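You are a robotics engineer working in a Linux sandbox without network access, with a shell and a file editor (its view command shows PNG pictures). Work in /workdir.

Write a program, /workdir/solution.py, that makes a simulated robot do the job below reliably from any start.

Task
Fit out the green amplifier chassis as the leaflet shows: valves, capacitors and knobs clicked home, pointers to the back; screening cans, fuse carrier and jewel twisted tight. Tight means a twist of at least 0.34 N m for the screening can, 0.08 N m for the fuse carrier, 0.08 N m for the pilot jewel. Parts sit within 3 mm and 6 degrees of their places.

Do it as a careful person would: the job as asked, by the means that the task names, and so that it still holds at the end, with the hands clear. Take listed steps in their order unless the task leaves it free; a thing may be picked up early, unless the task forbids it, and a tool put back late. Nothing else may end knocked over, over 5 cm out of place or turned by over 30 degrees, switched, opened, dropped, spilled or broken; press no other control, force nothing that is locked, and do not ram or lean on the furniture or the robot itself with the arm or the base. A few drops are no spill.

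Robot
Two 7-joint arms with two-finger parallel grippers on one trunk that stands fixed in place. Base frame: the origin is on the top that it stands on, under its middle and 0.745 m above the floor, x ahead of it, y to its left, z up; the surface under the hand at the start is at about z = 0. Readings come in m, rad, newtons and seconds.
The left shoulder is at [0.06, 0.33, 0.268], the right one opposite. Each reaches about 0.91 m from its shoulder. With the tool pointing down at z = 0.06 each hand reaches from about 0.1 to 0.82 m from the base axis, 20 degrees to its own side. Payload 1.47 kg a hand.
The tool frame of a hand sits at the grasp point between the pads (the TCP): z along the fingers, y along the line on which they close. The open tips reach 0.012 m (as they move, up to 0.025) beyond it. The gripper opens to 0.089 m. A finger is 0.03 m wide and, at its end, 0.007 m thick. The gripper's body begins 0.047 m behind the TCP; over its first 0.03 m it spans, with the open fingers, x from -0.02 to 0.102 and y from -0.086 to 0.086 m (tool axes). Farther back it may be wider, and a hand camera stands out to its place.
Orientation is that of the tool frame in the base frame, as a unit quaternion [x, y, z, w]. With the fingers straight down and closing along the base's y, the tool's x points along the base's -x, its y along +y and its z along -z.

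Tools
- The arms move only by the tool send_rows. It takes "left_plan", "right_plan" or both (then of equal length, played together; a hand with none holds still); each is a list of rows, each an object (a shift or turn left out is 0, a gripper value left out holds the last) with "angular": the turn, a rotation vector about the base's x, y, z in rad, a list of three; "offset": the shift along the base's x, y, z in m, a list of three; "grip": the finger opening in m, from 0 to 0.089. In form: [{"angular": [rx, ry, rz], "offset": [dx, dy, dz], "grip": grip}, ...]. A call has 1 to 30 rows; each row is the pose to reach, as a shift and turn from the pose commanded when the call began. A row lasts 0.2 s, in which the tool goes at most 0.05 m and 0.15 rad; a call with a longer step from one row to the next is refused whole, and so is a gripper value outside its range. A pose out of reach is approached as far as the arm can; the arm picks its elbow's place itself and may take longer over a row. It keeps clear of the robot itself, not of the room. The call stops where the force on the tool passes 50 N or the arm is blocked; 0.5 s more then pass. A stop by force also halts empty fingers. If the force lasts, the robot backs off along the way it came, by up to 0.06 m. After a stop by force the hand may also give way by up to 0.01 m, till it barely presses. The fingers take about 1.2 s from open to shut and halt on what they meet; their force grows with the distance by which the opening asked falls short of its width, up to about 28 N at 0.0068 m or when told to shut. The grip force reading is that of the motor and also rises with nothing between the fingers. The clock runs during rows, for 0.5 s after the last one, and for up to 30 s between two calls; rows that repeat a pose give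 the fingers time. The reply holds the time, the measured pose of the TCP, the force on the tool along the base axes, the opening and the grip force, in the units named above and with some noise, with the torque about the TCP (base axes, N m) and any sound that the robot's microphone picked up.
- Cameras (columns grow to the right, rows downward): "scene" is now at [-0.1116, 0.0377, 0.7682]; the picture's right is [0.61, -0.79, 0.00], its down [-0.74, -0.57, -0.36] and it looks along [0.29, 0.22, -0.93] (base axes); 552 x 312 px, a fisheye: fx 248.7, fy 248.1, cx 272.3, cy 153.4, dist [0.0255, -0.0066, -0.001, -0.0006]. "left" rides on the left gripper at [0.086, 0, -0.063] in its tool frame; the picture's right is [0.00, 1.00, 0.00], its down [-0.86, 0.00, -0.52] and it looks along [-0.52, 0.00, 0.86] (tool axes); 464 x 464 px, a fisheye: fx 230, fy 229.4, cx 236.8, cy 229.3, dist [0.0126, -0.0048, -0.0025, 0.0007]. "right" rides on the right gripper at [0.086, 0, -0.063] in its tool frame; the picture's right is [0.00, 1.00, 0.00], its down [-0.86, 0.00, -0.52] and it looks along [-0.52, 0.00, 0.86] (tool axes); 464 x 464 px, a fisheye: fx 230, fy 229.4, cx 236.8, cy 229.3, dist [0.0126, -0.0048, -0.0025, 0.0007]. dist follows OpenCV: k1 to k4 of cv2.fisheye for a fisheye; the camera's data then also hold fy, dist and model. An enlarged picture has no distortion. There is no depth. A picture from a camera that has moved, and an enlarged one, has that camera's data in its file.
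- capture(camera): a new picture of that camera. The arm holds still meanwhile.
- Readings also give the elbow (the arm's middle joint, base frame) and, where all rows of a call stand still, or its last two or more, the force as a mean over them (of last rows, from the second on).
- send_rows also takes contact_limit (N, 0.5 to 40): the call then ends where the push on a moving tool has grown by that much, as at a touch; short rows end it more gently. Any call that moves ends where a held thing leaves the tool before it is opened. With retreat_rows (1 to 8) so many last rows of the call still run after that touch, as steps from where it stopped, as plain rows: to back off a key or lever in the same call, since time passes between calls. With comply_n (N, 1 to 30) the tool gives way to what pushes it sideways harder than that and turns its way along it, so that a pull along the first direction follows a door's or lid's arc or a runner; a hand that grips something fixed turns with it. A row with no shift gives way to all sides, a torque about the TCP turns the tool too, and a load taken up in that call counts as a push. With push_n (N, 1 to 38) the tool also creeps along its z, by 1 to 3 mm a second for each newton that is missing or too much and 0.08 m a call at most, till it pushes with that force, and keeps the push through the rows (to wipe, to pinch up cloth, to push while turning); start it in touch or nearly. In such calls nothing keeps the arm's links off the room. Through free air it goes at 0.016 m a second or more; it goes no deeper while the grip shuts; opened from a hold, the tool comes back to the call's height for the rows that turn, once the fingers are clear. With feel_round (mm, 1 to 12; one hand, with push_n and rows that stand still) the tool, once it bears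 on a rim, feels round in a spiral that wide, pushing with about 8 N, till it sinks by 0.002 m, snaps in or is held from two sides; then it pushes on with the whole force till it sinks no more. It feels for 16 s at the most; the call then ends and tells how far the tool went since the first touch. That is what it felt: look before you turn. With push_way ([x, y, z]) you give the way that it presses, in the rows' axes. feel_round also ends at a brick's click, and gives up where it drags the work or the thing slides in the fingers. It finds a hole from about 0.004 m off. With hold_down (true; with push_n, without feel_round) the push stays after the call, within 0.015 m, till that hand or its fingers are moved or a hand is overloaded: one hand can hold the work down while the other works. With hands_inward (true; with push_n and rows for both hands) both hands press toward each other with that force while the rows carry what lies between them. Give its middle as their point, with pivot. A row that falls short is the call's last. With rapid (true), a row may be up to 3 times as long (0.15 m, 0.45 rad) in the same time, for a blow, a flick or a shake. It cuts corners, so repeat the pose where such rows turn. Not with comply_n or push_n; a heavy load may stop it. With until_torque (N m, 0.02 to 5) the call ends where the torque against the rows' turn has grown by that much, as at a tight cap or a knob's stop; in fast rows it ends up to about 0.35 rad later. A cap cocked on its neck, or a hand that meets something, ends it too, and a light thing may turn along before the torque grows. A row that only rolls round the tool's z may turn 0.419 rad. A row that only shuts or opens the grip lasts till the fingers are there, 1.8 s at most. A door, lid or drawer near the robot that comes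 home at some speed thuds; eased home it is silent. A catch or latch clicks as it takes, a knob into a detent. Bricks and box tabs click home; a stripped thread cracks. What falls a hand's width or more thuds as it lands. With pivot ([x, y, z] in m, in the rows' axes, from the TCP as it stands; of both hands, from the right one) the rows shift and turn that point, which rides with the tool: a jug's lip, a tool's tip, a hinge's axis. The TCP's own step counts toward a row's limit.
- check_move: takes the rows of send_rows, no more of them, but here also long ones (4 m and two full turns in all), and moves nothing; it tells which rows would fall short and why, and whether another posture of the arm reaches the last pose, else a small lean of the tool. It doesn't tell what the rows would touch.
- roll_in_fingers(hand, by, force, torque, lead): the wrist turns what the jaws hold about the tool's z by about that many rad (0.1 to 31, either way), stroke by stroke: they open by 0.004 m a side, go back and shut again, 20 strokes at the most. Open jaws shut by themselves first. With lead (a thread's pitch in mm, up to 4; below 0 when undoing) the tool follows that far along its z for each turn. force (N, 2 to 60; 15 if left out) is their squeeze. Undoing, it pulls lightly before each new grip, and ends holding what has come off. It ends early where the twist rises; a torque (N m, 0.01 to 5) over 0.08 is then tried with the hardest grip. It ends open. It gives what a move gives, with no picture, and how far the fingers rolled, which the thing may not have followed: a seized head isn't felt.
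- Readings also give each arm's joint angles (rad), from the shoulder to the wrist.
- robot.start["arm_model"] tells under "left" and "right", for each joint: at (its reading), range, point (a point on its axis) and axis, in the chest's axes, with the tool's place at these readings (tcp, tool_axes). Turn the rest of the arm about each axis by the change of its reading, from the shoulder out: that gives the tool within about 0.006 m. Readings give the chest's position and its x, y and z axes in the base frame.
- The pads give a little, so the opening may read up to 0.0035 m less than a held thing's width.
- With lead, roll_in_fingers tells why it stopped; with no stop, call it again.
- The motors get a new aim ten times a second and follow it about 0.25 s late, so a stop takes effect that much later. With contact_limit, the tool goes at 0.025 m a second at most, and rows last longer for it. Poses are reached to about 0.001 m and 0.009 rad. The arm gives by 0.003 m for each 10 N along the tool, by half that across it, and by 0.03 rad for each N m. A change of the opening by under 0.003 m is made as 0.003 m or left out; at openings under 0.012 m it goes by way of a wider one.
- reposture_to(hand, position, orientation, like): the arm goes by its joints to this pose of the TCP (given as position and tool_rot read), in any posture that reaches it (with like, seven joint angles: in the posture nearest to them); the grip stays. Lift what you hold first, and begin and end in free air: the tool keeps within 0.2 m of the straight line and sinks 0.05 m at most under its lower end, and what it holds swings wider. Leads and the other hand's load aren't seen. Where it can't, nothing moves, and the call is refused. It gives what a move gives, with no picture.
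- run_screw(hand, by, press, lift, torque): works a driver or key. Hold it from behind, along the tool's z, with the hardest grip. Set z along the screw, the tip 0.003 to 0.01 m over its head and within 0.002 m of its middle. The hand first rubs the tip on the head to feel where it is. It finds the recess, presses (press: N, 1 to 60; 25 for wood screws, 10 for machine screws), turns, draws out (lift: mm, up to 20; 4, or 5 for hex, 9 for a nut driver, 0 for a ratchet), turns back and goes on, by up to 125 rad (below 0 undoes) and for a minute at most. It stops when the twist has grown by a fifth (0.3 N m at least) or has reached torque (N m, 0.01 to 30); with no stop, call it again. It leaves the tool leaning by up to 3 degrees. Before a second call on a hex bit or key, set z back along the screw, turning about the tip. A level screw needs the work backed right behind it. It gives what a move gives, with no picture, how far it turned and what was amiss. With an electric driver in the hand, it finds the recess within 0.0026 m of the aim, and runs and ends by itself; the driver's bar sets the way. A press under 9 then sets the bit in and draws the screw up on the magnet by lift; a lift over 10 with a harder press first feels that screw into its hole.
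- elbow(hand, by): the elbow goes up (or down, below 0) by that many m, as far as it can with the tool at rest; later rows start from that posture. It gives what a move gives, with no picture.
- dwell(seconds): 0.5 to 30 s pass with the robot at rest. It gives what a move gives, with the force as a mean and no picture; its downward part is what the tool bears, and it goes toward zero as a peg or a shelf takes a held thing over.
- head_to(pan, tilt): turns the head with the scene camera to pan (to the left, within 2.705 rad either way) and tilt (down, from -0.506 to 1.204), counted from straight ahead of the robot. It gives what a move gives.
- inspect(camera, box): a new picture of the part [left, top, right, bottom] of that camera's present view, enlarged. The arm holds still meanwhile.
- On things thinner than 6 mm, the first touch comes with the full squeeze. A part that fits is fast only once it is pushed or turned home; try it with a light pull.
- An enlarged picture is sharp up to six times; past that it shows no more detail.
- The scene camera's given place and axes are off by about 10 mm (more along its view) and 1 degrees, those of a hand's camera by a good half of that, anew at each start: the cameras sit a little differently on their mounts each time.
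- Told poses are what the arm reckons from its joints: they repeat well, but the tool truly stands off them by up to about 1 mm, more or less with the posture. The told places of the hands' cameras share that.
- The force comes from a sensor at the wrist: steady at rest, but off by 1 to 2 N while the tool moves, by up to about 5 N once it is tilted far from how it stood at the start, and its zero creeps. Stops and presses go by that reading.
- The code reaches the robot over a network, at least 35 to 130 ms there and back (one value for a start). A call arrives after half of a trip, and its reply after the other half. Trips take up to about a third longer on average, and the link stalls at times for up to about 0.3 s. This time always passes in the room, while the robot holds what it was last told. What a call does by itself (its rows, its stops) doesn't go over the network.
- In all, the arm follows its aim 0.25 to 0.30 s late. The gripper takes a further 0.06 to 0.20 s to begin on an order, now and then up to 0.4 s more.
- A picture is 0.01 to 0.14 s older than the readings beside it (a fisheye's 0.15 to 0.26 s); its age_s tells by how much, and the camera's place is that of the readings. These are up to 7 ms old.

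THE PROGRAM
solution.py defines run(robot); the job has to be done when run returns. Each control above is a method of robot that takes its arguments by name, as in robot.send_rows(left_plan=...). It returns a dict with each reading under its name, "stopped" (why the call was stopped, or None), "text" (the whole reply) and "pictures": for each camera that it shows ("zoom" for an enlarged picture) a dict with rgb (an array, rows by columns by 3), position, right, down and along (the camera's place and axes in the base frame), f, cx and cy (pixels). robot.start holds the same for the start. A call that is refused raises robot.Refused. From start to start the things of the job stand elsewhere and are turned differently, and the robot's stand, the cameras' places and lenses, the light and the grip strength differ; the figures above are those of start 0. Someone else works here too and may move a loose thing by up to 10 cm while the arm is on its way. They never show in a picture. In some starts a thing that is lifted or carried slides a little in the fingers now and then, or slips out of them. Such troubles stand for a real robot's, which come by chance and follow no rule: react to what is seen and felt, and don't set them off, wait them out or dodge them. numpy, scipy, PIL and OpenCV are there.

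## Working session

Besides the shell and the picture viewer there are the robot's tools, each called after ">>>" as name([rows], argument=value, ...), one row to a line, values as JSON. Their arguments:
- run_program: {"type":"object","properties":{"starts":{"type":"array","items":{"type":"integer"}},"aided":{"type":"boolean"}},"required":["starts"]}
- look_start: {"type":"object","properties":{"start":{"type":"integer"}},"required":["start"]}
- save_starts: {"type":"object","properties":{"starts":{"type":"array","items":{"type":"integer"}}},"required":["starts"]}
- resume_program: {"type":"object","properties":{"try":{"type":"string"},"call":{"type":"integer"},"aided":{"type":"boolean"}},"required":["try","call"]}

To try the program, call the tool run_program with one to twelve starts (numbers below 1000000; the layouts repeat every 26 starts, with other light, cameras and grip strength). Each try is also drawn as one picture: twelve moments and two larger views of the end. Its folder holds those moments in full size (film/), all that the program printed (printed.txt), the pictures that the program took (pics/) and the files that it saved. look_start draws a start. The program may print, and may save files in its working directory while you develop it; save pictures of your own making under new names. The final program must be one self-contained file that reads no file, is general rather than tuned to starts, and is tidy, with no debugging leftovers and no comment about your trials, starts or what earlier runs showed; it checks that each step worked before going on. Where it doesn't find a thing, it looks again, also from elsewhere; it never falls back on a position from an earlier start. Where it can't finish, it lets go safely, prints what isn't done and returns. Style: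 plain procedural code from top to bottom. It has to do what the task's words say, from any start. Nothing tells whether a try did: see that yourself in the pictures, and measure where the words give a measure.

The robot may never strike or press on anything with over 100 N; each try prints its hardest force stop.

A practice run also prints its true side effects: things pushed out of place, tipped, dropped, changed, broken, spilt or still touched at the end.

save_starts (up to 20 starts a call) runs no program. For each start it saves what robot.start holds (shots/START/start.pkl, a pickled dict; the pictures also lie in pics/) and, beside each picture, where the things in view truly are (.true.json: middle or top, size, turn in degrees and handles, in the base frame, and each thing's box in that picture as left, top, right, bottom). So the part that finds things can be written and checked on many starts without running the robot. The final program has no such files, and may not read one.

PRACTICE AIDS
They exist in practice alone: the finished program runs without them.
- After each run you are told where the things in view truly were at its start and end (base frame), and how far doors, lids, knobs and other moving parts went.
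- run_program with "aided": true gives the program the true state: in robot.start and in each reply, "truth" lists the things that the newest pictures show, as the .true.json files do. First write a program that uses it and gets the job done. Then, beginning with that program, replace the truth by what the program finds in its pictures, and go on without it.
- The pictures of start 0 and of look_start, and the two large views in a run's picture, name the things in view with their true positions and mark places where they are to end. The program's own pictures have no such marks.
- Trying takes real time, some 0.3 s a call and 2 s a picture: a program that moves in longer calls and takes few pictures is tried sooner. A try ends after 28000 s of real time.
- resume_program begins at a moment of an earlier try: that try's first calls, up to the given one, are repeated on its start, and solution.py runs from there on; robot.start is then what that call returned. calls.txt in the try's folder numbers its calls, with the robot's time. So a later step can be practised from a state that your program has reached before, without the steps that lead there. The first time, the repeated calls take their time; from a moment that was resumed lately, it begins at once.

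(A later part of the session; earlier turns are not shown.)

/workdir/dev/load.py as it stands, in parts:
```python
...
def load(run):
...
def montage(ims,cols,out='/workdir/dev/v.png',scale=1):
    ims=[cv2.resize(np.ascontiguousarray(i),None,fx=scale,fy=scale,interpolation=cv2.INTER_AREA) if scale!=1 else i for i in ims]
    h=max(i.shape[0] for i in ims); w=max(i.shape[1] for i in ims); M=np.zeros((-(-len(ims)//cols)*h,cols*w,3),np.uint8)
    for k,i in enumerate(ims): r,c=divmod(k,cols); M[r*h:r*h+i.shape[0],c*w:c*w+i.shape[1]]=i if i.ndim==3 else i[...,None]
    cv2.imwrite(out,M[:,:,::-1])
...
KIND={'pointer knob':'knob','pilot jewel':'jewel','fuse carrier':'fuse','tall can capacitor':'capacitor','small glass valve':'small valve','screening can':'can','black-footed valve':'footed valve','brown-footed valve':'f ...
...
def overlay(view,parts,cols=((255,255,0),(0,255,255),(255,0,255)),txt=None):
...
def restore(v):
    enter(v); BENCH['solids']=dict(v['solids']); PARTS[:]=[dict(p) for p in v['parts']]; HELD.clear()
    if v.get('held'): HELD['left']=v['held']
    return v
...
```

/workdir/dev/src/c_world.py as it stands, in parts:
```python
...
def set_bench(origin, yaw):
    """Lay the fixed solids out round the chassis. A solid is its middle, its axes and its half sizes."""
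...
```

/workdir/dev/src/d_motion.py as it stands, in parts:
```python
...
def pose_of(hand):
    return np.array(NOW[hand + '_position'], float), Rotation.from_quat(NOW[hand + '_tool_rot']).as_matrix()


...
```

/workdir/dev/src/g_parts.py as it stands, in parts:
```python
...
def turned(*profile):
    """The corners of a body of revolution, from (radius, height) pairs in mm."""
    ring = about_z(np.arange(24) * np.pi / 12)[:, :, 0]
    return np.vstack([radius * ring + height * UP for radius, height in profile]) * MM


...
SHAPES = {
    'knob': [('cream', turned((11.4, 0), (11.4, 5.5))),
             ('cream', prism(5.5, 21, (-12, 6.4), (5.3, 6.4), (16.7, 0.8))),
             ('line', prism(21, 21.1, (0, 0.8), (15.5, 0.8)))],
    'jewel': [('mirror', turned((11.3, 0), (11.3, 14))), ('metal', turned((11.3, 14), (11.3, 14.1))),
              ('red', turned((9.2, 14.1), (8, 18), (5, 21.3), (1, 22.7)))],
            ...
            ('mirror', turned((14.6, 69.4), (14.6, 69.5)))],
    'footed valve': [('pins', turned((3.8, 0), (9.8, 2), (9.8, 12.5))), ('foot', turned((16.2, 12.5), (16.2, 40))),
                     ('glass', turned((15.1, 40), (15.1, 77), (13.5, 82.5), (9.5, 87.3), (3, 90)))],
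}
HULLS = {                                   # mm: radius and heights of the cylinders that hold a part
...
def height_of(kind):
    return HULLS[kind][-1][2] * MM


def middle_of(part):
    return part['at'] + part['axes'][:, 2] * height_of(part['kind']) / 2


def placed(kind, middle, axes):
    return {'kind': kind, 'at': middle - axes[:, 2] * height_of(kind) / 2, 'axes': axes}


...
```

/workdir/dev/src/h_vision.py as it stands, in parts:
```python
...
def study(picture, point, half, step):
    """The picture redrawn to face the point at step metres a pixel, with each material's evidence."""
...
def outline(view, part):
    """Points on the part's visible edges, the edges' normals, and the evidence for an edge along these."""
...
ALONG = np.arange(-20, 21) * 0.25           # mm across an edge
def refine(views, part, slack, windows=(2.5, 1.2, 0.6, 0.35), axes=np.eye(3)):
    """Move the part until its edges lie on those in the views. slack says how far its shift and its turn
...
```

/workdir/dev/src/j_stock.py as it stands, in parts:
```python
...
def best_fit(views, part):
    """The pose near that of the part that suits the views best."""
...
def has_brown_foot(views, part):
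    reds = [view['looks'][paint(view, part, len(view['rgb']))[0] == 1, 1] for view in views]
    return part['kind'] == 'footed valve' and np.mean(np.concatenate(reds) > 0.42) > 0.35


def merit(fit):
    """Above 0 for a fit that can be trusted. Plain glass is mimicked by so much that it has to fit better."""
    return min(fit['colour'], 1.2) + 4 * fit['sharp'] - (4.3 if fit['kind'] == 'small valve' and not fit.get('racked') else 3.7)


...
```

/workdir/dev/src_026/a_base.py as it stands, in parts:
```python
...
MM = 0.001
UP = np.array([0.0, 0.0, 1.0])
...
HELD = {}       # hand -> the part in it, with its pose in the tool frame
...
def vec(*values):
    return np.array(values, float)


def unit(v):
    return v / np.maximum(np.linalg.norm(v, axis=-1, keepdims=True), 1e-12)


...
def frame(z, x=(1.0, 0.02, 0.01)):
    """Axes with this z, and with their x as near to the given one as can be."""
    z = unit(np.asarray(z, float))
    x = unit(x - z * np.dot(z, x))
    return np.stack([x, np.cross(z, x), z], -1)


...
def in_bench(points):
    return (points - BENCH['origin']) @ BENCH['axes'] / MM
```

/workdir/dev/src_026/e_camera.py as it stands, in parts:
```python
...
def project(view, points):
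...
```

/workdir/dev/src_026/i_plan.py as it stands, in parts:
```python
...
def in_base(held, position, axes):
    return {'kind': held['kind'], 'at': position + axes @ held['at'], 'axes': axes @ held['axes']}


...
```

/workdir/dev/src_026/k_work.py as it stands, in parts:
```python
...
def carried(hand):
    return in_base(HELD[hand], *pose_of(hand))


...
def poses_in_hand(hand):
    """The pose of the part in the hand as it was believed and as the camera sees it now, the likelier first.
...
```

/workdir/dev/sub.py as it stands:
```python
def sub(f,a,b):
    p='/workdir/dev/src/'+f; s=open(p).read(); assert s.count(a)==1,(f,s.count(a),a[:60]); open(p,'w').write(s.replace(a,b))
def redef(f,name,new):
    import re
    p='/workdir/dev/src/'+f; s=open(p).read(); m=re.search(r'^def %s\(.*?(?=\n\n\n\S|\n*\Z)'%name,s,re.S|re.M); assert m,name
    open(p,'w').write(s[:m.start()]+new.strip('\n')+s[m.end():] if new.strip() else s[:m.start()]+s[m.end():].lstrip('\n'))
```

```bash
cd /workdir; cut -c1-200 runs/029_start40/printed.txt; echo "press(hand,26)" > dev/variant.txt
```

```text
[ 0.01 -0.88 -0.48]
press(hand,26,comply_n=1) start [0.501, 0.308, 0.118] 3 [-1.0, -0.6, 4.8] [-0.06, 0.03, 0.08] [0. 0. 0.] [0. 0. 0.]
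False
press(hand,26,comply_n=1) 14 [0.5, 0.308, 0.115] 4 [-3.0, 0.6, 13.7] [-0.18, 0.13, 0.08] [-0.3  1.4 -4.1] [-0.98 -0.36 -0.26]
True
press(hand,26,comply_n=1) 26 [0.5, 0.308, 0.11] 4 [-1.7, -0.8, 26.3] [-0.18, 0.02, 0.0] [-0.6  0.9 -8.9] [-1.05 -0.43 -0.22]
press(hand,26,comply_n=1) open [0.5, 0.308, 0.11] 3 [-0.8, 0.2, 1.0] [0.09, -0.01, 0.13] [-0.7  0.9 -8.9] [-1.05 -0.43 -0.22]
press(hand,26,comply_n=1) end [0.5, 0.308, 0.11] 3 [-0.8, 0.3, 0.9] [0.07, -0.01, 0.12] [-4.1  0.5 20.2] [-0.58  0.05 -0.22]
```

```bash
cd /workdir; cat > dev/inh.py <<'E'
exec(open('/workdir/dev/load.py').read())
import os
if not os.path.exists('/workdir/dev/inhand.pkl'):
    out=[]
    for run in sorted(glob.glob('/workdir/runs/02[346]_*')):
        L=pickle.load(open(run+'/log.pkl','rb')); last=-99
        for v in L:
            if v['tag']=='close' and v.get('held') and v['truth']:
                v['first']=v['n']-last>8; last=v['n']; v['run']=run[-11:]; out.append(v)
    pickle.dump(out,open('/workdir/dev/inhand.pkl','wb'))
L=pickle.load(open('/workdir/dev/inhand.pkl','rb'))
def cases(kinds):
    for v in L:
        if v['held']['kind'] not in kinds: continue
        v['rgb']=cv2.imdecode(v['png'],1); restore(v); part=carried('left')
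        T=[t for t in v['truth'] if KIND.get(t['name'])==part['kind']]
        if not T: continue
        t=min(T,key=lambda t:np.linalg.norm(middle_of(part)-t['centre']))
        if np.linalg.norm(middle_of(part)-t['centre'])>0.02: continue
        half=0.065 if height_of(part['kind'])>0.05 else 0.045
        yield v,t,study(v,middle_of(part),half,half/210)
def err(held,t):
    p,R=pose_of('left'); part=in_base(held,p,R); e=(middle_of(part)+(part['axes'][:,0]*0.0023 if part['kind']=='knob' else 0)-t['centre'])/MM
    side=R[:,1]; fwd=unit(np.cross(side,UP)); fwd*=np.sign(fwd@R[:,2]+1e-3*fwd@R[:,0])
    return vec(e@fwd,e@side,e[2],np.degrees(np.arcsin(part['axes'][:,2]@fwd)))
if __name__=='__main__':
    for v,t,view in cases(sys.argv[1].split(',')):
        close_view=lambda *a:view
        a,b=poses_in_hand('left'); was=HELD['left']; seen=b if a is was else a
        print(v['run'],v['n'],'F' if v['first'] else ' ','lean %2.0f'%np.degrees(np.arccos(-pose_of('left')[1][2,2])),'was',err(was,t).round(1),'seen',err(seen,t).round(1),'tilt',t['tilt'],'MOVED' if a is seen else '')
E
OMP_NUM_THREADS=1 python3 dev/inh.py "footed valve" | grep " F " | cut -c1-140 | sort -k5,5n
```

```text
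/024_start2 1007 F lean  0 was [ 1.   0.1 -0.5 -0.1] seen [ 0.7  0.  -0.4 -0.1] tilt 1 
/024_start3 773 F lean  0 was [-0.2  0.1 -0.4 -0.1] seen [1.7 0.1 1.4 0.4] tilt 0 
/024_start7 985 F lean  0 was [-0.6 -0.3 -0.5 -0.1] seen [-0.9 -0.4 -0.4 -1. ] tilt 0 
026_start36 792 F lean  0 was [-0.3 -0.8  1.3 -0.2] seen [ 0.1 -0.8  1.  -1.6] tilt 0 
026_start41 825 F lean  0 was [-0.4 -0.1  0.2 -0. ] seen [-5.4 -0.1 -2.5 -6.9] tilt 0 
026_start43 767 F lean 30 was [-1.1 -0.5  1.7  0. ] seen [ 0.3 -0.4 -0.  -2.9] tilt 2 MOVED
/024_start3 816 F lean 45 was [ 0.2 -0.7  0.1  0.1] seen [ 3.6 -0.7 -1.3 -3.6] tilt 1 MOVED
/024_start5 737 F lean 45 was [-1.1 -0.4  0.7 -0.1] seen [ 1.7 -0.4 -0.  -1.7] tilt 1 
/024_start7 1034 F lean 45 was [0.8 0.3 0.7 0.1] seen [ 2.   0.2 -0.8 -0.5] tilt 1 
/024_start9 850 F lean 45 was [-1.2 -0.1  2.1 -0. ] seen [-0.7 -0.1  0.8  1. ] tilt 1 MOVED
024_start11 908 F lean 45 was [-0.6  0.1 -0.   0. ] seen [ 1.3  0.1 -0.2 -5. ] tilt 0 
026_start26 799 F lean 45 was [-0.1  0.4 -0.  -0.1] seen [ 2.5  0.6 -0.5 -3.5] tilt 1 
026_start27 760 F lean 45 was [-1.4  0.1 -0.1  0.3] seen [ 2.2 -0.3 -1.1 -2.6] tilt 0 MOVED
026_start32 738 F lean 45 was [-1.4 -0.  -0.3 -0. ] seen [-1.1 -0.   1.2  0.8] tilt 0 
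026_start34 756 F lean 45 was [-1.4 -0.2 -0.5  0.2] seen [ 1.3 -0.2 -0.3 -1.1] tilt 0 MOVED
026_start38 649 F lean 45 was [0.  0.3 1.3 0.2] seen [ 0.   0.4  1.9 -0.1] tilt 1 
026_start42 709 F lean 45 was [ 0.2  0.1 -0.2 -0. ] seen [-0.   0.1  1.2 -0. ] tilt 1 
026_start43 835 F lean 45 was [-0.6 -0.2 -0.2 -0. ] seen [ 1.  -0.2 -0.4 -1.4] tilt 0 
/024_start1 1017 F lean 52 was [-1.5 -0.4 -0.5  0.1] seen [ 2.2 -0.5 -0.9 -0.1] tilt 0 MOVED
/024_start2 1028 F lean 52 was [ 0.8  0.5 -0.5  0.1] seen [ 0.4  0.4 -1.2  2.9] tilt 0 
/024_start2 1070 F lean 52 was [ 0.2 -0.5  0.3  0.2] seen [ 2.1 -0.5 -0.5  0.2] tilt 1 
/024_start3 860 F lean 52 was [ 0.9 -0.9 -0.8  0.2] seen [ 2.8 -0.9 -0.8 -1. ] tilt 1 
024_start11 975 F lean 52 was [ 0.6 -0.7  0.2  0. ] seen [ 2.  -0.8  0.1 -1.2] tilt 1 
026_start26 820 F lean 52 was [-1.8  0.1 -0.2  0.2] seen [ 1.7  0.2 -0.4 -2.6] tilt 0 MOVED
026_start32 759 F lean 52 was [-0.1  0.8 -0.   0.1] seen [0.1 0.9 2.  0.6] tilt 0 
026_start34 715 F lean 52 was [-0.3  0.1 -0.1  0.1] seen [-1.2 -0.   1.4  2.7] tilt 0 
026_start39 693 F lean 52 was [-1.9  0.2 -1.   0.1] seen [ 1.2  0.3 -1.6  0.6] tilt 1 
/024_start9 872 F lean 53 was [-0.1  0.   0.5 -0. ] seen [ 0.2 -0.2  2.8  0.2] tilt 1 MOVED
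024_start11 825 F lean 53 was [-1.8  0.1  3.  -0.1] seen [ 3.   0.   0.5 -6.4] tilt 4 MOVED
024_start13 1006 F lean 53 was [-1.  -0.1 -0.3 -0.1] seen [ 1.   0.  -0.5 -1.1] tilt 0 
026_start26 880 F lean 53 was [-1.1 -0.4  0.3 -0.3] seen [-0.8 -0.4  2.1  0.1] tilt 1 
026_start26 901 F lean 53 was [-0.6 -0.1 -0.  -0. ] seen [ 3.8  0.1 -0.7 -2.9] tilt 1 
026_start36 813 F lean 53 was [-1.1 -0.9 -0.7 -0.1] seen [ 2.1 -1.  -0.5 -1.7] tilt 1 
026_start42 752 F lean 53 was [-0.2  0.4  0.5 -0. ] seen [-0.2  0.4  0.7  3.1] tilt 0 
026_start43 794 F lean 53 was [-0.5  0.  -0.6 -0. ] seen [ 3.1 -0.1 -0.2  0.8] tilt 1 
026_start44 1096 F lean 53 was [-0.6 -0.4  0.3 -0.2] seen [-0.8 -0.4  0.9  0.7] tilt 1 
/024_start1 1038 F lean 60 was [-1.  -0.4  1.   0.1] seen [ 1.4 -0.5  0.2 -1.3] tilt 1 MOVED
/024_start1 996 F lean 60 was [-0.8 -0.  -0.3 -0.1] seen [ 1.3  0.2 -0.2 -0.8] tilt 1 
/024_start5 662 F lean 60 was [-1.7 -0.1  4.6 -0.1] seen [-0.  -0.3  2.4 -1.7] tilt 2 MOVED
/024_start5 716 F lean 60 was [-0.2  0.2  0.3  0. ] seen [ 3.2 -0.1 -0.   0.9] tilt 1 MOVED
/024_start7 1006 F lean 60 was [ 1.1 -0.3  2.3 -0.1] seen [ 2.8 -0.4  0.2 -2.1] tilt 1 MOVED
/024_start9 830 F lean 60 was [-1.6 -0.4  5.   0. ] seen [ 3.4 -0.6 -0.8  0.5] tilt 1 MOVED
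024_start11 930 F lean 60 was [-1.8 -0.1  3.  -0.1] seen [ 2.2 -0.1  0.2 -4. ] tilt 4 MOVED
024_start13 962 F lean 60 was [-1.3 -0.  -0.2  0. ] seen [-0.2  0.   0.1  0.5] tilt 1 
024_start13 985 F lean 60 was [-0.6  0.1 -1.1  0.1] seen [ 1.8  0.2 -0.4 -0.1] tilt 0 
026_start27 739 F lean 60 was [-1.5  0.6 -0.6  0.1] seen [ 0.7  0.6  0.4 -0.5] tilt 0 
026_start27 793 F lean 60 was [-1.2  0.5  0.2  0.2] seen [ 2.4  0.2 -1.   1.8] tilt 1 MOVED
026_start32 801 F lean 60 was [-0.9 -0.9 -1.2  0.1] seen [ 2.5 -0.8 -0.5  1. ] tilt 0 
026_start34 735 F lean 60 was [-0.2  0.3  0.8 -0.1] seen [ 1.   0.2 -0.4  1.2] tilt 1 MOVED
026_start36 856 F lean 60 was [-12.9   0.   -4.1   0.1] seen [ 0.8 -0.1 -0.7 -2. ] tilt 1 MOVED
026_start38 672 F lean 60 was [ 0.5 -0.5  0.8  0.2] seen [ 0.3 -0.5  1.9  0.5] tilt 0 
026_start38 693 F lean 60 was [0.1 0.2 0.3 0.1] seen [0.7 0.1 0.2 1.2] tilt 0 
026_start39 649 F lean 60 was [-1.9  0.5 -0.2  0.1] seen [-0.9  0.5  1.   0.3] tilt 0 
026_start39 672 F lean 60 was [-1.2 -0.3 -1.6  0. ] seen [ 1.9 -0.2 -0.6  0.5] tilt 1 MOVED
026_start40 776 F lean 60 was [-2.1  0.1 -0.9 -0.1] seen [ 1.5  0.1 -0.9  1.6] tilt 0 
026_start40 798 F lean 60 was [-1.6 -0.  -0.7 -0.1] seen [ 2.3 -0.2 -1.3  1.1] tilt 1 MOVED
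026_start40 840 F lean 60 was [-2.3  0.1  0.1  0. ] seen [ 0.2  0.2 -0.1 -0.6] tilt 1 MOVED
026_start41 783 F lean 60 was [-0.2  0.3 -0.2  0.1] seen [ 3.   0.5 -0.3  0.8] tilt 1 
026_start41 804 F lean 60 was [-0.5  0.3  0.2 -0.1] seen [-0.2  0.3  1.4  0.8] tilt 0 
026_start42 794 F lean 60 was [-0.5  0.3 -0.2  0.1] seen [-0.3  0.2 -0.8  3.1] tilt 0 
026_start44 1117 F lean 60 was [-2.1  0.1 -2.  -0.1] seen [ 2.3 -0.1 -0.9  0.5] tilt 1 MOVED
026_start44 1180 F lean 60 was [-2.3 -0.1  0.6  0.1] seen [ 1.7 -0.2 -0.2  1.3] tilt 1 MOVED
026_start44 1223 F lean 60 was [-0.6 -0.1  0.  -0.2] seen [ 0.8 -0.3 -0.  -0.2] tilt 1 
```

```bash
cd /workdir; cat > /tmp/a.py <<'E'
__name__='x'
exec(open('/workdir/dev/inh.py').read())
ims=[]
for v,t,view in cases(['footed valve']):
    if (v['run'],v['n']) in [('026_start40',798),('026_start41',783),('026_start26',901),('026_start27',760),('026_start41',825),('026_start38',672)]:
        close_view=lambda *a:view
        a,b=poses_in_hand('left'); was=HELD['left']; seen=b if a is was else a
        P=pose_of('left'); true=placed('footed valve',vec(*t['centre']),carried('left')['axes'])
        im=overlay(view,[true,in_base(seen,*P)],txt='%s %d'%(v['run'],v['n'])); ims.append(im)
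montage(ims,3,scale=1.25)
E
OMP_NUM_THREADS=1 python3 /tmp/a.py
```

```text
(no output)
```

View /workdir/dev/v.png

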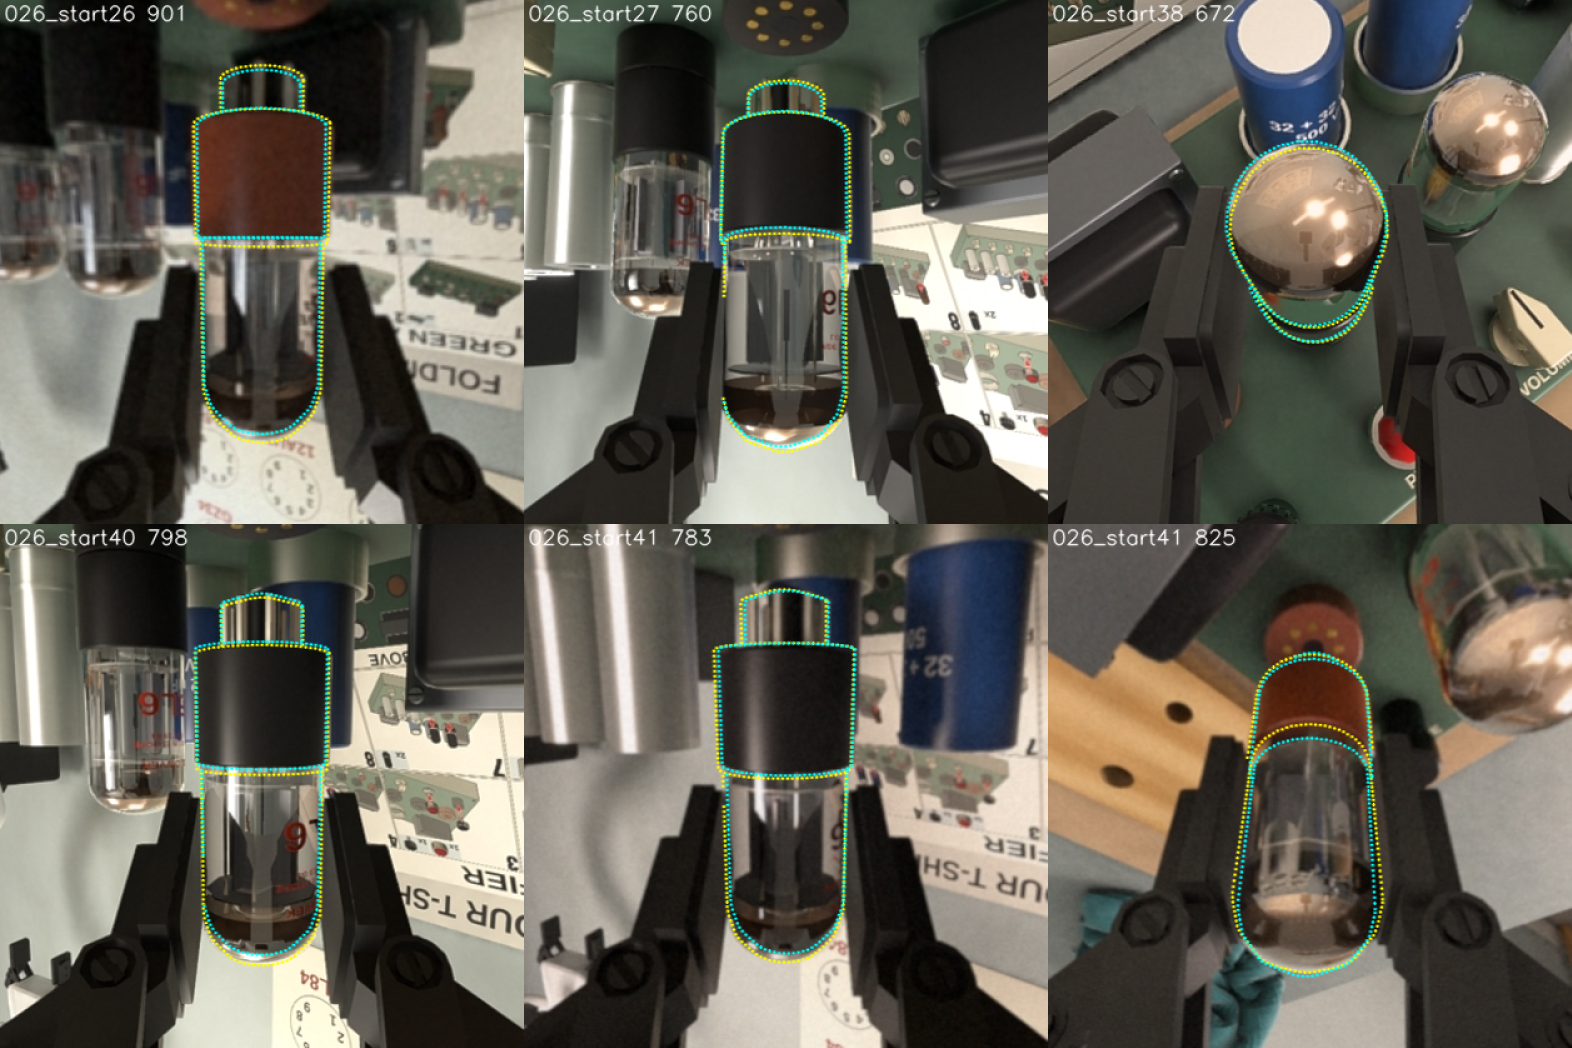

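```bash
cd /workdir; cat > /tmp/a.py <<'E'
__name__='x'
exec(open('/workdir/dev/inh.py').read())
import collections
for kind in sys.argv[1].split(','):
  A=collections.defaultdict(list); n=0
  for v,t,view in cases([kind]):
    if not v['first'] or t['tilt']>1: continue
    true=placed(kind,vec(*t['centre']),frame(UP,carried('left')['axes'][:,0]))
    side=abs(unit(view['eye']-middle_of(true))[2])<0.45
    if not side: continue
    ray=unit(middle_of(true)-view['eye'])
    true=refine([view],true,(0.002,0.002,1e-5,1e-4,1e-4,1e-4),axes=frame(ray))
    o=outline(view,true)
    if o is None: continue
    P,N,edge,_=o; loc=(P-true['at'])@true['axes']/MM; n+=1
    up=unit(project(view,middle_of(true)+0.01*UP)-project(view,middle_of(true)))
    for l,nn,e in zip(loc,N,edge):
        c=nn@up
        key=('side',int(l[2]//10*10)) if abs(c)<0.3 else (('up' if c>0 else 'down'),int(round(l[2]/3)*3)) if abs(c)>0.85 else None
        if key: A[key].append(e)
  print(kind,n)
  for k in sorted(A):
    m=np.mean(A[k],0); i=np.argmax(m*(np.abs(ALONG)<2.6)); w=(m[i-3:i+4]-m[i-3:i+4].min())**2
    if len(A[k])>40: print('  ',k,len(A[k]),'peak at %.2f'%(w@ALONG[i-3:i+4]/w.sum()),'h %.2f'%m[i])
E
OMP_NUM_THREADS=1 python3 /tmp/a.py "footed valve,capacitor,can,small valve"
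```

```text
footed valve 37
   ('down', 0) 232 peak at 0.21 h 0.78
   ('down', 3) 349 peak at -0.17 h 0.65
   ('down', 12) 984 peak at -1.39 h 0.85
   ('down', 39) 351 peak at 0.39 h 0.86
   ('side', 0) 496 peak at -0.02 h 0.87
   ('side', 10) 525 peak at 0.22 h 0.85
   ('side', 20) 642 peak at 0.16 h 0.88
   ('side', 30) 619 peak at 0.09 h 0.92
   ('side', 40) 535 peak at -0.19 h 0.70
   ('side', 50) 544 peak at -0.78 h 0.86
   ('side', 60) 550 peak at -1.05 h 0.92
   ('side', 70) 490 peak at -0.18 h 0.81
   ('side', 80) 54 peak at 0.33 h 0.94
   ('up', 39) 706 peak at -0.72 h 0.95
   ('up', 87) 409 peak at -1.90 h 0.82
   ('up', 90) 65 peak at -2.98 h 0.66
capacitor 27
   ('down', 0) 703 peak at -0.06 h 0.94
   ('down', 69) 55 peak at -0.08 h 1.09
   ('side', 0) 380 peak at 0.16 h 0.79
   ('side', 10) 424 peak at 0.12 h 0.83
   ('side', 20) 435 peak at 0.08 h 0.84
   ('side', 30) 392 peak at 0.20 h 0.85
   ('side', 40) 383 peak at -0.01 h 0.91
   ('side', 50) 393 peak at 0.05 h 0.91
   ('side', 60) 351 peak at -0.16 h 0.91
   ('up', 69) 618 peak at -0.43 h 0.89
can 54
   ('down', 0) 1318 peak at -0.10 h 0.85
   ('side', 0) 930 peak at 0.05 h 0.85
   ('side', 10) 889 peak at 0.12 h 0.81
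   ('side', 20) 803 peak at 0.05 h 0.86
   ('side', 30) 553 peak at -0.11 h 0.93
   ('side', 40) 462 peak at -0.19 h 1.08
   ('side', 50) 572 peak at -0.23 h 0.96
   ('side', 60) 739 peak at 0.31 h 0.92
   ('up', 0) 60 peak at -0.11 h 0.90
   ('up', 69) 1110 peak at -0.12 h 0.87
small valve 0
```

```bash
cd /workdir; cat > /tmp/a.py <<'E'
__name__='x'
exec(open('/workdir/dev/inh.py').read())
kind='footed valve'
def shape(p):
    SHAPES[kind]=[('pins',turned((3.8,p['z0']),(p['rp'],p['z1']),(p['rp'],p['lo']))),('foot',turned((p['rf']-p['ch'],p['lo']),(p['rf'],p['lo']+p['ch']+.01),(p['rf'],p['hi']))),
      ('glass',turned((p['rg'],p['hi']),*[(p['rg']*np.cos(a),p['zs']+(p['top']-p['zs'])*np.sin(a)) for a in (0,0.45,0.9,1.35)]))]
C=[]
for v,t,view in cases([kind]):
    if v['first'] and t['tilt']<=1: 
        view={k:view[k] for k in view if k not in('looks','edges')}; view['evidence']={m:view['evidence'][m] for m in('pins','foot','glass',None)}
        C.append([view,placed(kind,vec(*t['centre']),frame(UP,carried('left')['axes'][:,0]))])
p=dict(z0=0,z1=2,rp=9.8,lo=13.5,rf=16.2,ch=0.01,hi=39.5,rg=15,zs=75,top=88.5)
def score():
    s=n=0
    for view,part in C[::2]:
        o=outline(view,dict(part)); s+=o[2][:,19:22].mean(1).sum(); n+=len(o[2])
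    return s/n
for it in range(3):
    shape(p)
    for c in C:
        c.append(c[1]) if len(c)==2 else 0
        c[1]=refine([c[0]],c[2],(0.0007,0.0007,1e-5,1e-4,1e-4,1e-4),windows=(0.8,0.4),axes=frame(unit(middle_of(c[2])-c[0]['eye'])))
    C2=C; C=[c[:2] for c in C2]; best=score()
    for k in p:
        for d in (0.6,-0.6,0.25,-0.25) if k in('z0','z1','lo','hi','zs','top','ch') else (0.2,-0.2):
            while True:
                q=dict(p); q[k]+=d
                if q['ch']<0: break
                shape(q); s=score()
                if s>best: p,best=q,s
                else: break
    print(it,round(best,3),{k:round(x,2) for k,x in p.items()},flush=True); C=C2
E
OMP_NUM_THREADS=1 timeout 570 python3 /tmp/a.py
```

```text
0 0.843 {'z0': -0.25, 'z1': 2, 'rp': 9.8, 'lo': 13.5, 'rf': 16.4, 'ch': 0.36, 'hi': 39.25, 'rg': 15.4, 'zs': 75.6, 'top': 88.25}
1 0.855 {'z0': -0.25, 'z1': 2, 'rp': 9.8, 'lo': 13.25, 'rf': 16.4, 'ch': 0.61, 'hi': 39.25, 'rg': 15.2, 'zs': 76.8, 'top': 87.9}
2 0.855 {'z0': -0.25, 'z1': 2, 'rp': 9.8, 'lo': 13.25, 'rf': 16.6, 'ch': 0.86, 'hi': 39.25, 'rg': 15.2, 'zs': 76.8, 'top': 87.9}
```

```bash
cd /workdir; cat > /tmp/e.py <<'E'
exec(open('/workdir/dev/sub.py').read())
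sub('g_parts.py','''    'footed valve': [('pins', turned((3.8, 0), (9.8, 2), (9.8, 12.5))), ('foot', turned((16.2, 12.5), (16.2, 40))),
                     ('glass', turned((15.1, 40), (15.1, 77), (13.5, 82.5), (9.5, 87.3), (3, 90)))],
''','''    'footed valve': [('pins', turned((3.8, 0), (9.8, 2), (9.8, 13.3))),
                     ('foot', turned((15.6, 13.3), (16.3, 14.1), (16.3, 39.3))),
                     ('glass', turned((15.1, 39.3), (15.1, 76.7), (13.6, 81.6), (9.4, 85.5), (3.3, 87.7)))],
''')
E
python3 /tmp/e.py; cat >> dev/inh.py <<'E'
E
OMP_NUM_THREADS=1 python3 dev/inh.py "footed valve" > /tmp/inh.txt;  grep " F " /tmp/inh.txt | cut -c1-140 | sort -k5,5n
```

```text
/024_start2 1007 F lean  0 was [ 1.   0.1 -0.5 -0.1] seen [-0.6 -0.   1.7  1. ] tilt 1 
/024_start3 773 F lean  0 was [-0.2  0.1 -0.4 -0.1] seen [ 1.4  0.1  1.5 -1.8] tilt 0 
/024_start7 985 F lean  0 was [-0.6 -0.3 -0.5 -0.1] seen [-0.3 -0.4  1.3 -2.9] tilt 0 
026_start36 792 F lean  0 was [-0.3 -0.8  1.3 -0.2] seen [ 0.  -0.7  2.2  1.1] tilt 0 
026_start41 825 F lean  0 was [-0.4 -0.1  0.2 -0. ] seen [ -3.7  -0.   -0.4 -10.3] tilt 0 
026_start43 767 F lean 30 was [-1.1 -0.5  1.7  0. ] seen [-1.  -0.4  0.3  0.7] tilt 2 
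/024_start3 816 F lean 45 was [ 0.2 -0.7  0.1  0.1] seen [ 0.1 -0.4 -0.3 -2.4] tilt 1 
/024_start5 737 F lean 45 was [-1.1 -0.4  0.7 -0.1] seen [-1.4 -0.4  0.8 -1.6] tilt 1 
/024_start7 1034 F lean 45 was [0.8 0.3 0.7 0.1] seen [ 1.5  0.4 -1.1  2.5] tilt 1 MOVED
/024_start9 850 F lean 45 was [-1.2 -0.1  2.1 -0. ] seen [-0.6 -0.1  1.   1. ] tilt 1 MOVED
024_start11 908 F lean 45 was [-0.6  0.1 -0.   0. ] seen [-0.6  0.1 -0.2 -1.8] tilt 0 
026_start26 799 F lean 45 was [-0.1  0.4 -0.  -0.1] seen [-0.4  0.3  0.1 -2.7] tilt 1 
026_start27 760 F lean 45 was [-1.4  0.1 -0.1  0.3] seen [-1.3 -0.2 -0.2 -1.5] tilt 0 
026_start32 738 F lean 45 was [-1.4 -0.  -0.3 -0. ] seen [-1.1 -0.   1.5  0.8] tilt 0 
026_start34 756 F lean 45 was [-1.4 -0.2 -0.5  0.2] seen [-0.2 -0.1 -0.5 -0.1] tilt 0 
026_start38 649 F lean 45 was [0.  0.3 1.3 0.2] seen [ 0.   0.4  2.2 -0.1] tilt 1 
026_start42 709 F lean 45 was [ 0.2  0.1 -0.2 -0. ] seen [-0.   0.1  1.4  0. ] tilt 1 
026_start43 835 F lean 45 was [-0.6 -0.2 -0.2 -0. ] seen [-2.  -0.2  0.3 -1.4] tilt 0 
/024_start1 1017 F lean 52 was [-1.5 -0.4 -0.5  0.1] seen [ 0.9 -0.4 -0.6 -0.1] tilt 0 
/024_start2 1028 F lean 52 was [ 0.8  0.5 -0.5  0.1] seen [ 0.5  0.4 -0.9  2.9] tilt 0 
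/024_start2 1070 F lean 52 was [ 0.2 -0.5  0.3  0.2] seen [ 1.5 -0.4 -0.5  1.4] tilt 1 
/024_start3 860 F lean 52 was [ 0.9 -0.9 -0.8  0.2] seen [ 0.1 -0.8 -0.3 -0.8] tilt 1 
024_start11 975 F lean 52 was [ 0.6 -0.7  0.2  0. ] seen [ 0.9 -0.7 -0.2  0.5] tilt 1 
026_start26 820 F lean 52 was [-1.8  0.1 -0.2  0.2] seen [ 2.1  0.3 -1.4  2.6] tilt 0 
026_start32 759 F lean 52 was [-0.1  0.8 -0.   0.1] seen [-0.2  0.8 -1.   3.4] tilt 0 
026_start34 715 F lean 52 was [-0.3  0.1 -0.1  0.1] seen [-1.2 -0.   1.7  2.6] tilt 0 
026_start39 693 F lean 52 was [-1.9  0.2 -1.   0.1] seen [-2.6  0.6 -0.7 -1.3] tilt 1 
/024_start9 872 F lean 53 was [-0.1  0.   0.5 -0. ] seen [ 0.5 -0.2  3.1 -0. ] tilt 1 MOVED
024_start11 825 F lean 53 was [-1.8  0.1  3.  -0.1] seen [-0.5  0.   0.7 -5.6] tilt 4 MOVED
024_start13 1006 F lean 53 was [-1.  -0.1 -0.3 -0.1] seen [ 0.1  0.1 -0.8  2. ] tilt 0 
026_start26 880 F lean 53 was [-1.1 -0.4  0.3 -0.3] seen [-0.8 -0.4  2.5  0.2] tilt 1 
026_start26 901 F lean 53 was [-0.6 -0.1 -0.  -0. ] seen [-0.3 -0.2 -1.   0.1] tilt 1 
026_start36 813 F lean 53 was [-1.1 -0.9 -0.7 -0.1] seen [ 0.8 -1.2 -0.8  0.9] tilt 1 
026_start42 752 F lean 53 was [-0.2  0.4  0.5 -0. ] seen [-0.   0.4 -0.   3.4] tilt 0 
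026_start43 794 F lean 53 was [-0.5  0.  -0.6 -0. ] seen [ 0.8 -0.   0.1  0. ] tilt 1 
026_start44 1096 F lean 53 was [-0.6 -0.4  0.3 -0.2] seen [-0.8 -0.4  1.   0.9] tilt 1 
/024_start1 1038 F lean 60 was [-1.  -0.4  1.   0.1] seen [-0.2 -0.5 -0.2 -0.1] tilt 1 
/024_start1 996 F lean 60 was [-0.8 -0.  -0.3 -0.1] seen [-0.6  0.1 -0.2 -1.2] tilt 1 
/024_start5 662 F lean 60 was [-1.7 -0.1  4.6 -0.1] seen [ 0.  -0.3  2.7 -1.6] tilt 2 
/024_start5 716 F lean 60 was [-0.2  0.2  0.3  0. ] seen [ 0.9 -0.   0.2 -0.2] tilt 1 
/024_start7 1006 F lean 60 was [ 1.1 -0.3  2.3 -0.1] seen [ 1.  -0.4 -0.1  0.2] tilt 1 MOVED
/024_start9 830 F lean 60 was [-1.6 -0.4  5.   0. ] seen [ 0.7 -0.6 -0.3 -0.3] tilt 1 MOVED
024_start11 930 F lean 60 was [-1.8 -0.1  3.  -0.1] seen [ 1.  -0.1  0.2 -3.4] tilt 4 MOVED
024_start13 962 F lean 60 was [-1.3 -0.  -0.2  0. ] seen [-0.1 -0.   0.2  0.9] tilt 1 MOVED
024_start13 985 F lean 60 was [-0.6  0.1 -1.1  0.1] seen [-0.3  0.3 -0.5 -1. ] tilt 0 
026_start27 739 F lean 60 was [-1.5  0.6 -0.6  0.1] seen [-0.   0.6  0.2  0.2] tilt 0 
026_start27 793 F lean 60 was [-1.2  0.5  0.2  0.2] seen [-0.4  0.2 -0.8  0.8] tilt 1 
026_start32 801 F lean 60 was [-0.9 -0.9 -1.2  0.1] seen [ 0.  -0.7 -0.3 -0.2] tilt 0 
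026_start34 735 F lean 60 was [-0.2  0.3  0.8 -0.1] seen [-0.3  0.3 -0.4  0.5] tilt 1 MOVED
026_start36 856 F lean 60 was [-12.9   0.   -4.1   0.1] seen [-3.  -0.  -0.7 -1.7] tilt 1 MOVED
026_start38 672 F lean 60 was [ 0.5 -0.5  0.8  0.2] seen [ 0.4 -0.5  2.   0.8] tilt 0 
026_start38 693 F lean 60 was [0.1 0.2 0.3 0.1] seen [0.7 0.1 0.6 1.5] tilt 0 
026_start39 649 F lean 60 was [-1.9  0.5 -0.2  0.1] seen [-0.8  0.5  1.2  0.6] tilt 0 MOVED
026_start39 672 F lean 60 was [-1.2 -0.3 -1.6  0. ] seen [-0.6 -0.2 -0.6 -0.9] tilt 1 MOVED
026_start40 776 F lean 60 was [-2.1  0.1 -0.9 -0.1] seen [-1.7  0.  -0.7  0.8] tilt 0 
026_start40 798 F lean 60 was [-1.6 -0.  -0.7 -0.1] seen [-0.6 -0.  -1.  -0.1] tilt 1 
026_start40 840 F lean 60 was [-2.3  0.1  0.1  0. ] seen [-1.4  0.3 -0.2  0.2] tilt 1 
026_start41 783 F lean 60 was [-0.2  0.3 -0.2  0.1] seen [ 0.7  0.6 -0.2 -0.3] tilt 1 
026_start41 804 F lean 60 was [-0.5  0.3  0.2 -0.1] seen [-0.   0.3  1.4  1.2] tilt 0 
026_start42 794 F lean 60 was [-0.5  0.3 -0.2  0.1] seen [-0.2  0.3 -0.4  3.1] tilt 0 
026_start44 1117 F lean 60 was [-2.1  0.1 -2.  -0.1] seen [-0.2 -0.1 -0.7 -0.2] tilt 1 MOVED
026_start44 1180 F lean 60 was [-2.3 -0.1  0.6  0.1] seen [-0.7 -0.1  0.   0.3] tilt 1 
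026_start44 1223 F lean 60 was [-0.6 -0.1  0.  -0.2] seen [-0.5 -0.3 -0.2  0.3] tilt 1 
```

```bash
cd /workdir; cat > /tmp/a.py <<'E'
exec(open('/workdir/dev/load.py').read())
import collections
E=collections.defaultdict(list)
for run in sorted(glob.glob('/workdir/runs/026_*'))[:8]:
    L=load(run.split('/')[-1]); prev=None
    for v in L:
        if v['tag']!='close' or v['part']['kind']!='footed valve' or v.get('held') or not v['truth']: prev=None; continue
        restore(v); p=v['part']; T=[t for t in v['truth'] if KIND.get(t['name'])==p['kind']]
        if not T: continue
        t=min(T,key=lambda t:np.linalg.norm(middle_of(p)-t['centre']))
        if np.linalg.norm(middle_of(p)-t['centre'])>0.02 or np.linalg.norm(v['eye']-middle_of(p))<0.18: prev=None; continue
        view=study(v,middle_of(p),0.065,0.065/210)
        if prev is not None and np.linalg.norm(vec(*prev[1]['centre'])-t['centre'])<0.002:
            r=best_fit([prev[0],view],p); e=(middle_of(r)-t['centre'])/MM; a=r['axes'][:,2]
            free=refine([prev[0],view],r,(0.01,0.01,0.004,0.2,0.2,0.3))
            print(run[-7:],v['n'],t['centre'],t['tilt'],'along %.1f side %.1f z %.1f'%(e@a,e@np.cross(UP,a),e[2]),'tilt %.1f'%np.degrees(np.arccos(a[2])),'sh %.2f merit %.2f'%(r['sharp'],merit(r)),'free z %.1f tilt %.1f'%(middle_of(free)[2]/MM,np.degrees(np.arccos(free['axes'][2,2]))),has_brown_foot([prev[0],view],r),t['name'][:5])
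        prev=(view,t)
E
OMP_NUM_THREADS=1 timeout 570 python3 /tmp/a.py
```

```text
start26 181 [0.367, 0.5, 0.016] 91 along 0.6 side 0.2 z 0.1 tilt 91.3 sh 0.95 merit 1.28 free z 16.1 tilt 89.3 False black
start26 187 [0.525, 0.5, 0.028] 91 along 0.7 side 0.4 z 0.1 tilt 91.3 sh 0.94 merit 1.27 free z 28.3 tilt 89.0 False black
start26 223 [0.793, 0.419, 0.027] 91 along -0.4 side -0.7 z 1.1 tilt 91.3 sh 0.94 merit 1.26 free z 28.0 tilt 91.8 True brown
start26 868 [0.526, 0.5, 0.027] 91 along 0.6 side 1.0 z 1.2 tilt 91.3 sh 0.94 merit 1.27 free z 28.0 tilt 89.2 False black
start27 157 [0.436, 0.43, 0.027] 91 along -0.1 side 0.4 z 1.2 tilt 91.3 sh 0.96 merit 1.35 free z 28.0 tilt 88.9 False black
start27 176 [0.581, 0.581, 0.027] 91 along -0.3 side -0.0 z 1.2 tilt 91.3 sh 0.96 merit 1.33 free z 27.3 tilt 91.6 False black
start27 202 [0.734, 0.475, 0.028] 91 along 0.8 side 0.6 z 0.3 tilt 86.0 sh 0.92 merit 1.18 free z 28.5 tilt 84.5 True brown
start32 149 [0.423, 0.416, 0.028] 91 along 0.5 side -0.3 z 0.1 tilt 91.3 sh 0.96 merit 1.33 free z 27.4 tilt 91.2 False black
start32 168 [0.563, 0.553, 0.028] 91 along -0.2 side 0.8 z 0.1 tilt 91.3 sh 0.90 merit 1.11 free z 26.3 tilt 91.9 False black
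start32 186 [0.796, 0.404, 0.025] 107 along 0.2 side 0.2 z -0.6 tilt 105.5 sh 0.92 merit 1.19 free z 24.5 tilt 105.6 True brown
start32 789 [0.423, 0.539, 0.016] 91 along 0.4 side 0.2 z 0.1 tilt 91.3 sh 0.96 merit 1.34 free z 16.3 tilt 90.2 True brown
start34 162 [0.372, 0.481, 0.016] 91 along 0.2 side 0.6 z 0.2 tilt 91.3 sh 0.95 merit 1.31 free z 15.6 tilt 89.4 False black
start34 168 [0.5, 0.552, 0.022] 102 along 0.2 side 0.2 z 0.3 tilt 99.5 sh 0.95 merit 1.31 free z 22.4 tilt 99.3 False black
start34 198 [0.741, 0.455, 0.028] 91 along -0.7 side -0.0 z 0.1 tilt 91.3 sh 0.91 merit 1.12 free z 26.3 tilt 91.9 True brown
start36 182 [0.658, 0.459, 0.06] 0 along 0.0 side 0.0 z 0.0 tilt 0.0 sh 0.87 merit 1.00 free z 60.6 tilt 4.7 False black
start36 200 [0.504, 0.644, 0.016] 91 along -1.0 side -0.5 z 0.1 tilt 91.3 sh 0.94 merit 1.27 free z 15.4 tilt 88.4 False black
start36 212 [0.844, 0.254, 0.016] 91 along 0.4 side 1.5 z 0.2 tilt 91.3 sh 0.93 merit 1.22 free z 15.8 tilt 89.2 True brown
start36 843 [0.278, -0.026, 0.027] 91 along 1.0 side 0.5 z 1.1 tilt 91.3 sh 0.97 merit 1.39 free z 28.3 tilt 90.2 True brown
start36 847 [0.278, -0.026, 0.027] 91 along 1.4 side 0.5 z 1.1 tilt 91.3 sh 0.98 merit 1.42 free z 28.4 tilt 90.8 True brown
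start38 169 [0.448, 0.418, 0.028] 91 along -0.4 side 0.2 z 0.2 tilt 91.3 sh 0.95 merit 1.31 free z 27.4 tilt 91.3 False black
start38 206 [0.537, 0.579, 0.024] 76 along 0.4 side -0.3 z -0.3 tilt 77.2 sh 0.97 merit 1.38 free z 23.6 tilt 77.2 False black
start38 213 [0.791, 0.3, 0.016] 91 along 0.2 side 0.1 z 0.0 tilt 91.3 sh 0.97 merit 1.38 free z 15.9 tilt 91.5 True brown
start39 180 [0.495, 0.478, 0.028] 91 along -0.6 side -0.6 z 0.0 tilt 91.3 sh 0.88 merit 1.02 free z 26.0 tilt 91.6 False black
start39 192 [0.402, 0.556, 0.016] 91 along -0.4 side 0.3 z 0.2 tilt 91.3 sh 0.94 merit 1.25 free z 15.3 tilt 88.4 False black
start39 217 [0.782, 0.446, 0.028] 91 along 0.2 side -0.3 z 0.1 tilt 91.3 sh 0.91 merit 1.14 free z 26.4 tilt 91.8 True brown
start40 170 [0.384, 0.473, 0.015] 91 along -1.1 side -0.1 z 1.2 tilt 91.3 sh 0.97 merit 1.37 free z 15.1 tilt 91.9 False black
start40 176 [0.433, 0.524, 0.015] 91 along -1.4 side -1.2 z 1.2 tilt 91.3 sh 0.94 merit 1.27 free z 14.5 tilt 92.0 False black
start40 212 [0.893, 0.545, 0.016] 91 along -2.4 side 0.4 z 0.1 tilt 91.3 sh 0.93 merit 1.21 free z 15.1 tilt 88.8 True brown
start40 828 [0.409, 0.554, 0.016] 91 along -1.2 side 0.0 z 0.2 tilt 91.3 sh 0.97 merit 1.37 free z 15.5 tilt 91.5 True brown
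start40 832 [0.409, 0.554, 0.016] 91 along -0.8 side 0.1 z 0.2 tilt 91.3 sh 0.97 merit 1.37 free z 16.6 tilt 89.2 True brown
```

```bash
cd /workdir; cat > /tmp/a.py <<'E'
exec(open('/workdir/dev/load.py').read())
for f in sorted(glob.glob('/workdir/runs/02[1-46]_*/log.pkl')):
    L=pickle.load(open(f,'rb')); out=[]; known={}
    if not L or not L[-1].get('truth'): continue
    set_bench(*L[-1]['bench']); lastheld=None
    for v in L:
        for t in v['truth'] or []:
            if t['name'] not in KIND: continue
            c=np.array(t['centre']); K=known.setdefault(t['name'],[])
            if not any(np.linalg.norm(c-k)<0.012 for k in K):
                x,y,z=in_bench(c)
                if v['tag'] not in('tile','wide') or v['n']>110:
                    if z<62 and len(K)>={'pointer knob':4,'screening can':3,'small glass valve':3,'tall can capacitor':2,'black-footed valve':2}.get(t['name'],1):
                        d=min(np.linalg.norm(c-k) for k in K)
                        if d<0.105: out.append('%d %s %s d%.0f t%d'%(v['n'],t['name'].split()[-1 if 'valve' not in t['name'] else 0],in_bench(c).round().astype(int).tolist(),d/MM,t['tilt']))
                K.append(c)
    print(f.split('/')[-2],out)
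E
python3 /tmp/a.py | cut -c1-330
```

```text
Traceback (most recent call last):
  File "/tmp/a.py", line 12, in <module>
    if v['tag'] not in('tile','wide') or v['n']>110:
                                         ~^^^^^
KeyError: 'n'
```

```bash
cd /workdir; sed -i "s/02\[1-46\]/02[346]/" /tmp/a.py; python3 /tmp/a.py | cut -c1-330
```

```text
023_start1 []
023_start3 []
023_start5 []
023_start6 ['560 can [67, -130, 26] d42 t90']
023_start7 ['642 can [360, -188, 14] d12 t90']
023_start8 []
024_start1 ['256 knob [342, -4, 23] d71 t0', '357 knob [444, 27, 9] d15 t100', '390 knob [460, 4, 9] d28 t107', '447 knob [463, 29, 9] d18 t107', '530 knob [443, 47, 9] d20 t107']
024_start11 ['225 can [144, 170, 14] d30 t90', '244 can [130, 166, 14] d14 t90', '317 knob [37, -206, 11] d91 t0', '375 knob [241, 89, 23] d50 t0', '489 capacitor [-299, 158, 17] d58 t90', '741 can [322, 69, 27] d24 t90']
024_start13 ['285 knob [434, 30, 9] d43 t100', '304 knob [457, 8, 9] d32 t100', '323 knob [457, 30, 9] d22 t100', '907 can [237, 82, 27] d13 t90']
024_start2 ['428 small [-251, -11, 38] d30 t90', '508 knob [436, 102, 11] d73 t0']
024_start3 ['387 black-footed [-143, -221, 16] d61 t91']
024_start5 ['285 knob [459, 13, 11] d65 t0', '698 black-footed [-179, -226, 16] d86 t91']
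024_start7 ['542 knob [260, 93, 23] d31 t0', '678 capacitor [279, 69, 30] d21 t90', '872 can [465, 3, 15] d73 t90']
024_start9 ['269 knob [354, 62, 23] d64 t0', '346 knob [275, 88, 21] d39 t107', '368 knob [272, 72, 23] d16 t0', '561 capacitor [313, 64, 47] d20 t0']
026_start26 ['314 knob [249, 93, 23] d58 t0', '379 knob [238, 72, 23] d23 t0', '410 can [347, 24, 27] d14 t90', '746 can [299, 69, 26] d56 t90']
026_start27 ['402 carrier [259, 39, 24] d66 t90', '435 carrier [280, 90, 23] d18 t90']
026_start32 ['371 knob [436, 36, 11] d37 t0']
026_start34 ['428 capacitor [-504, 118, 18] d75 t90', '467 capacitor [339, 70, 29] d22 t90']
026_start36 ['342 knob [249, 78, 23] d72 t0', '422 knob [239, 48, 21] d32 t107', '444 knob [437, 31, 11] d32 t0', '725 can [307, 214, 15] d101 t90']
026_start38 ['535 can [280, 70, 26] d74 t90', '595 can [341, 70, 26] d61 t90']
026_start39 ['300 knob [437, 54, 9] d60 t107', '319 knob [428, 37, 11] d20 t0']
026_start40 ['384 knob [433, 13, 11] d54 t0', '716 can [301, 71, 26] d45 t90']
026_start41 ['225 can [282, 57, 27] d99 t90', '264 can [354, 71, 27] d29 t90', '333 knob [-198, -274, 9] d32 t100', '507 capacitor [-220, -270, 17] d40 t90', '727 can [311, 74, 27] d34 t90']
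026_start42 ['193 black-footed [-212, -343, 16] d93 t91', '325 knob [346, -30, 23] d88 t180', '359 knob [270, 51, 21] d36 t107', '379 knob [273, 75, 23] d24 t0']
026_start43 ['663 can [184, -17, 27] d25 t90', '714 can [279, 48, 26] d85 t90']
026_start44 ['420 carrier [228, -176, 11] d16 t90', '792 can [322, 68, 27] d99 t90']
```

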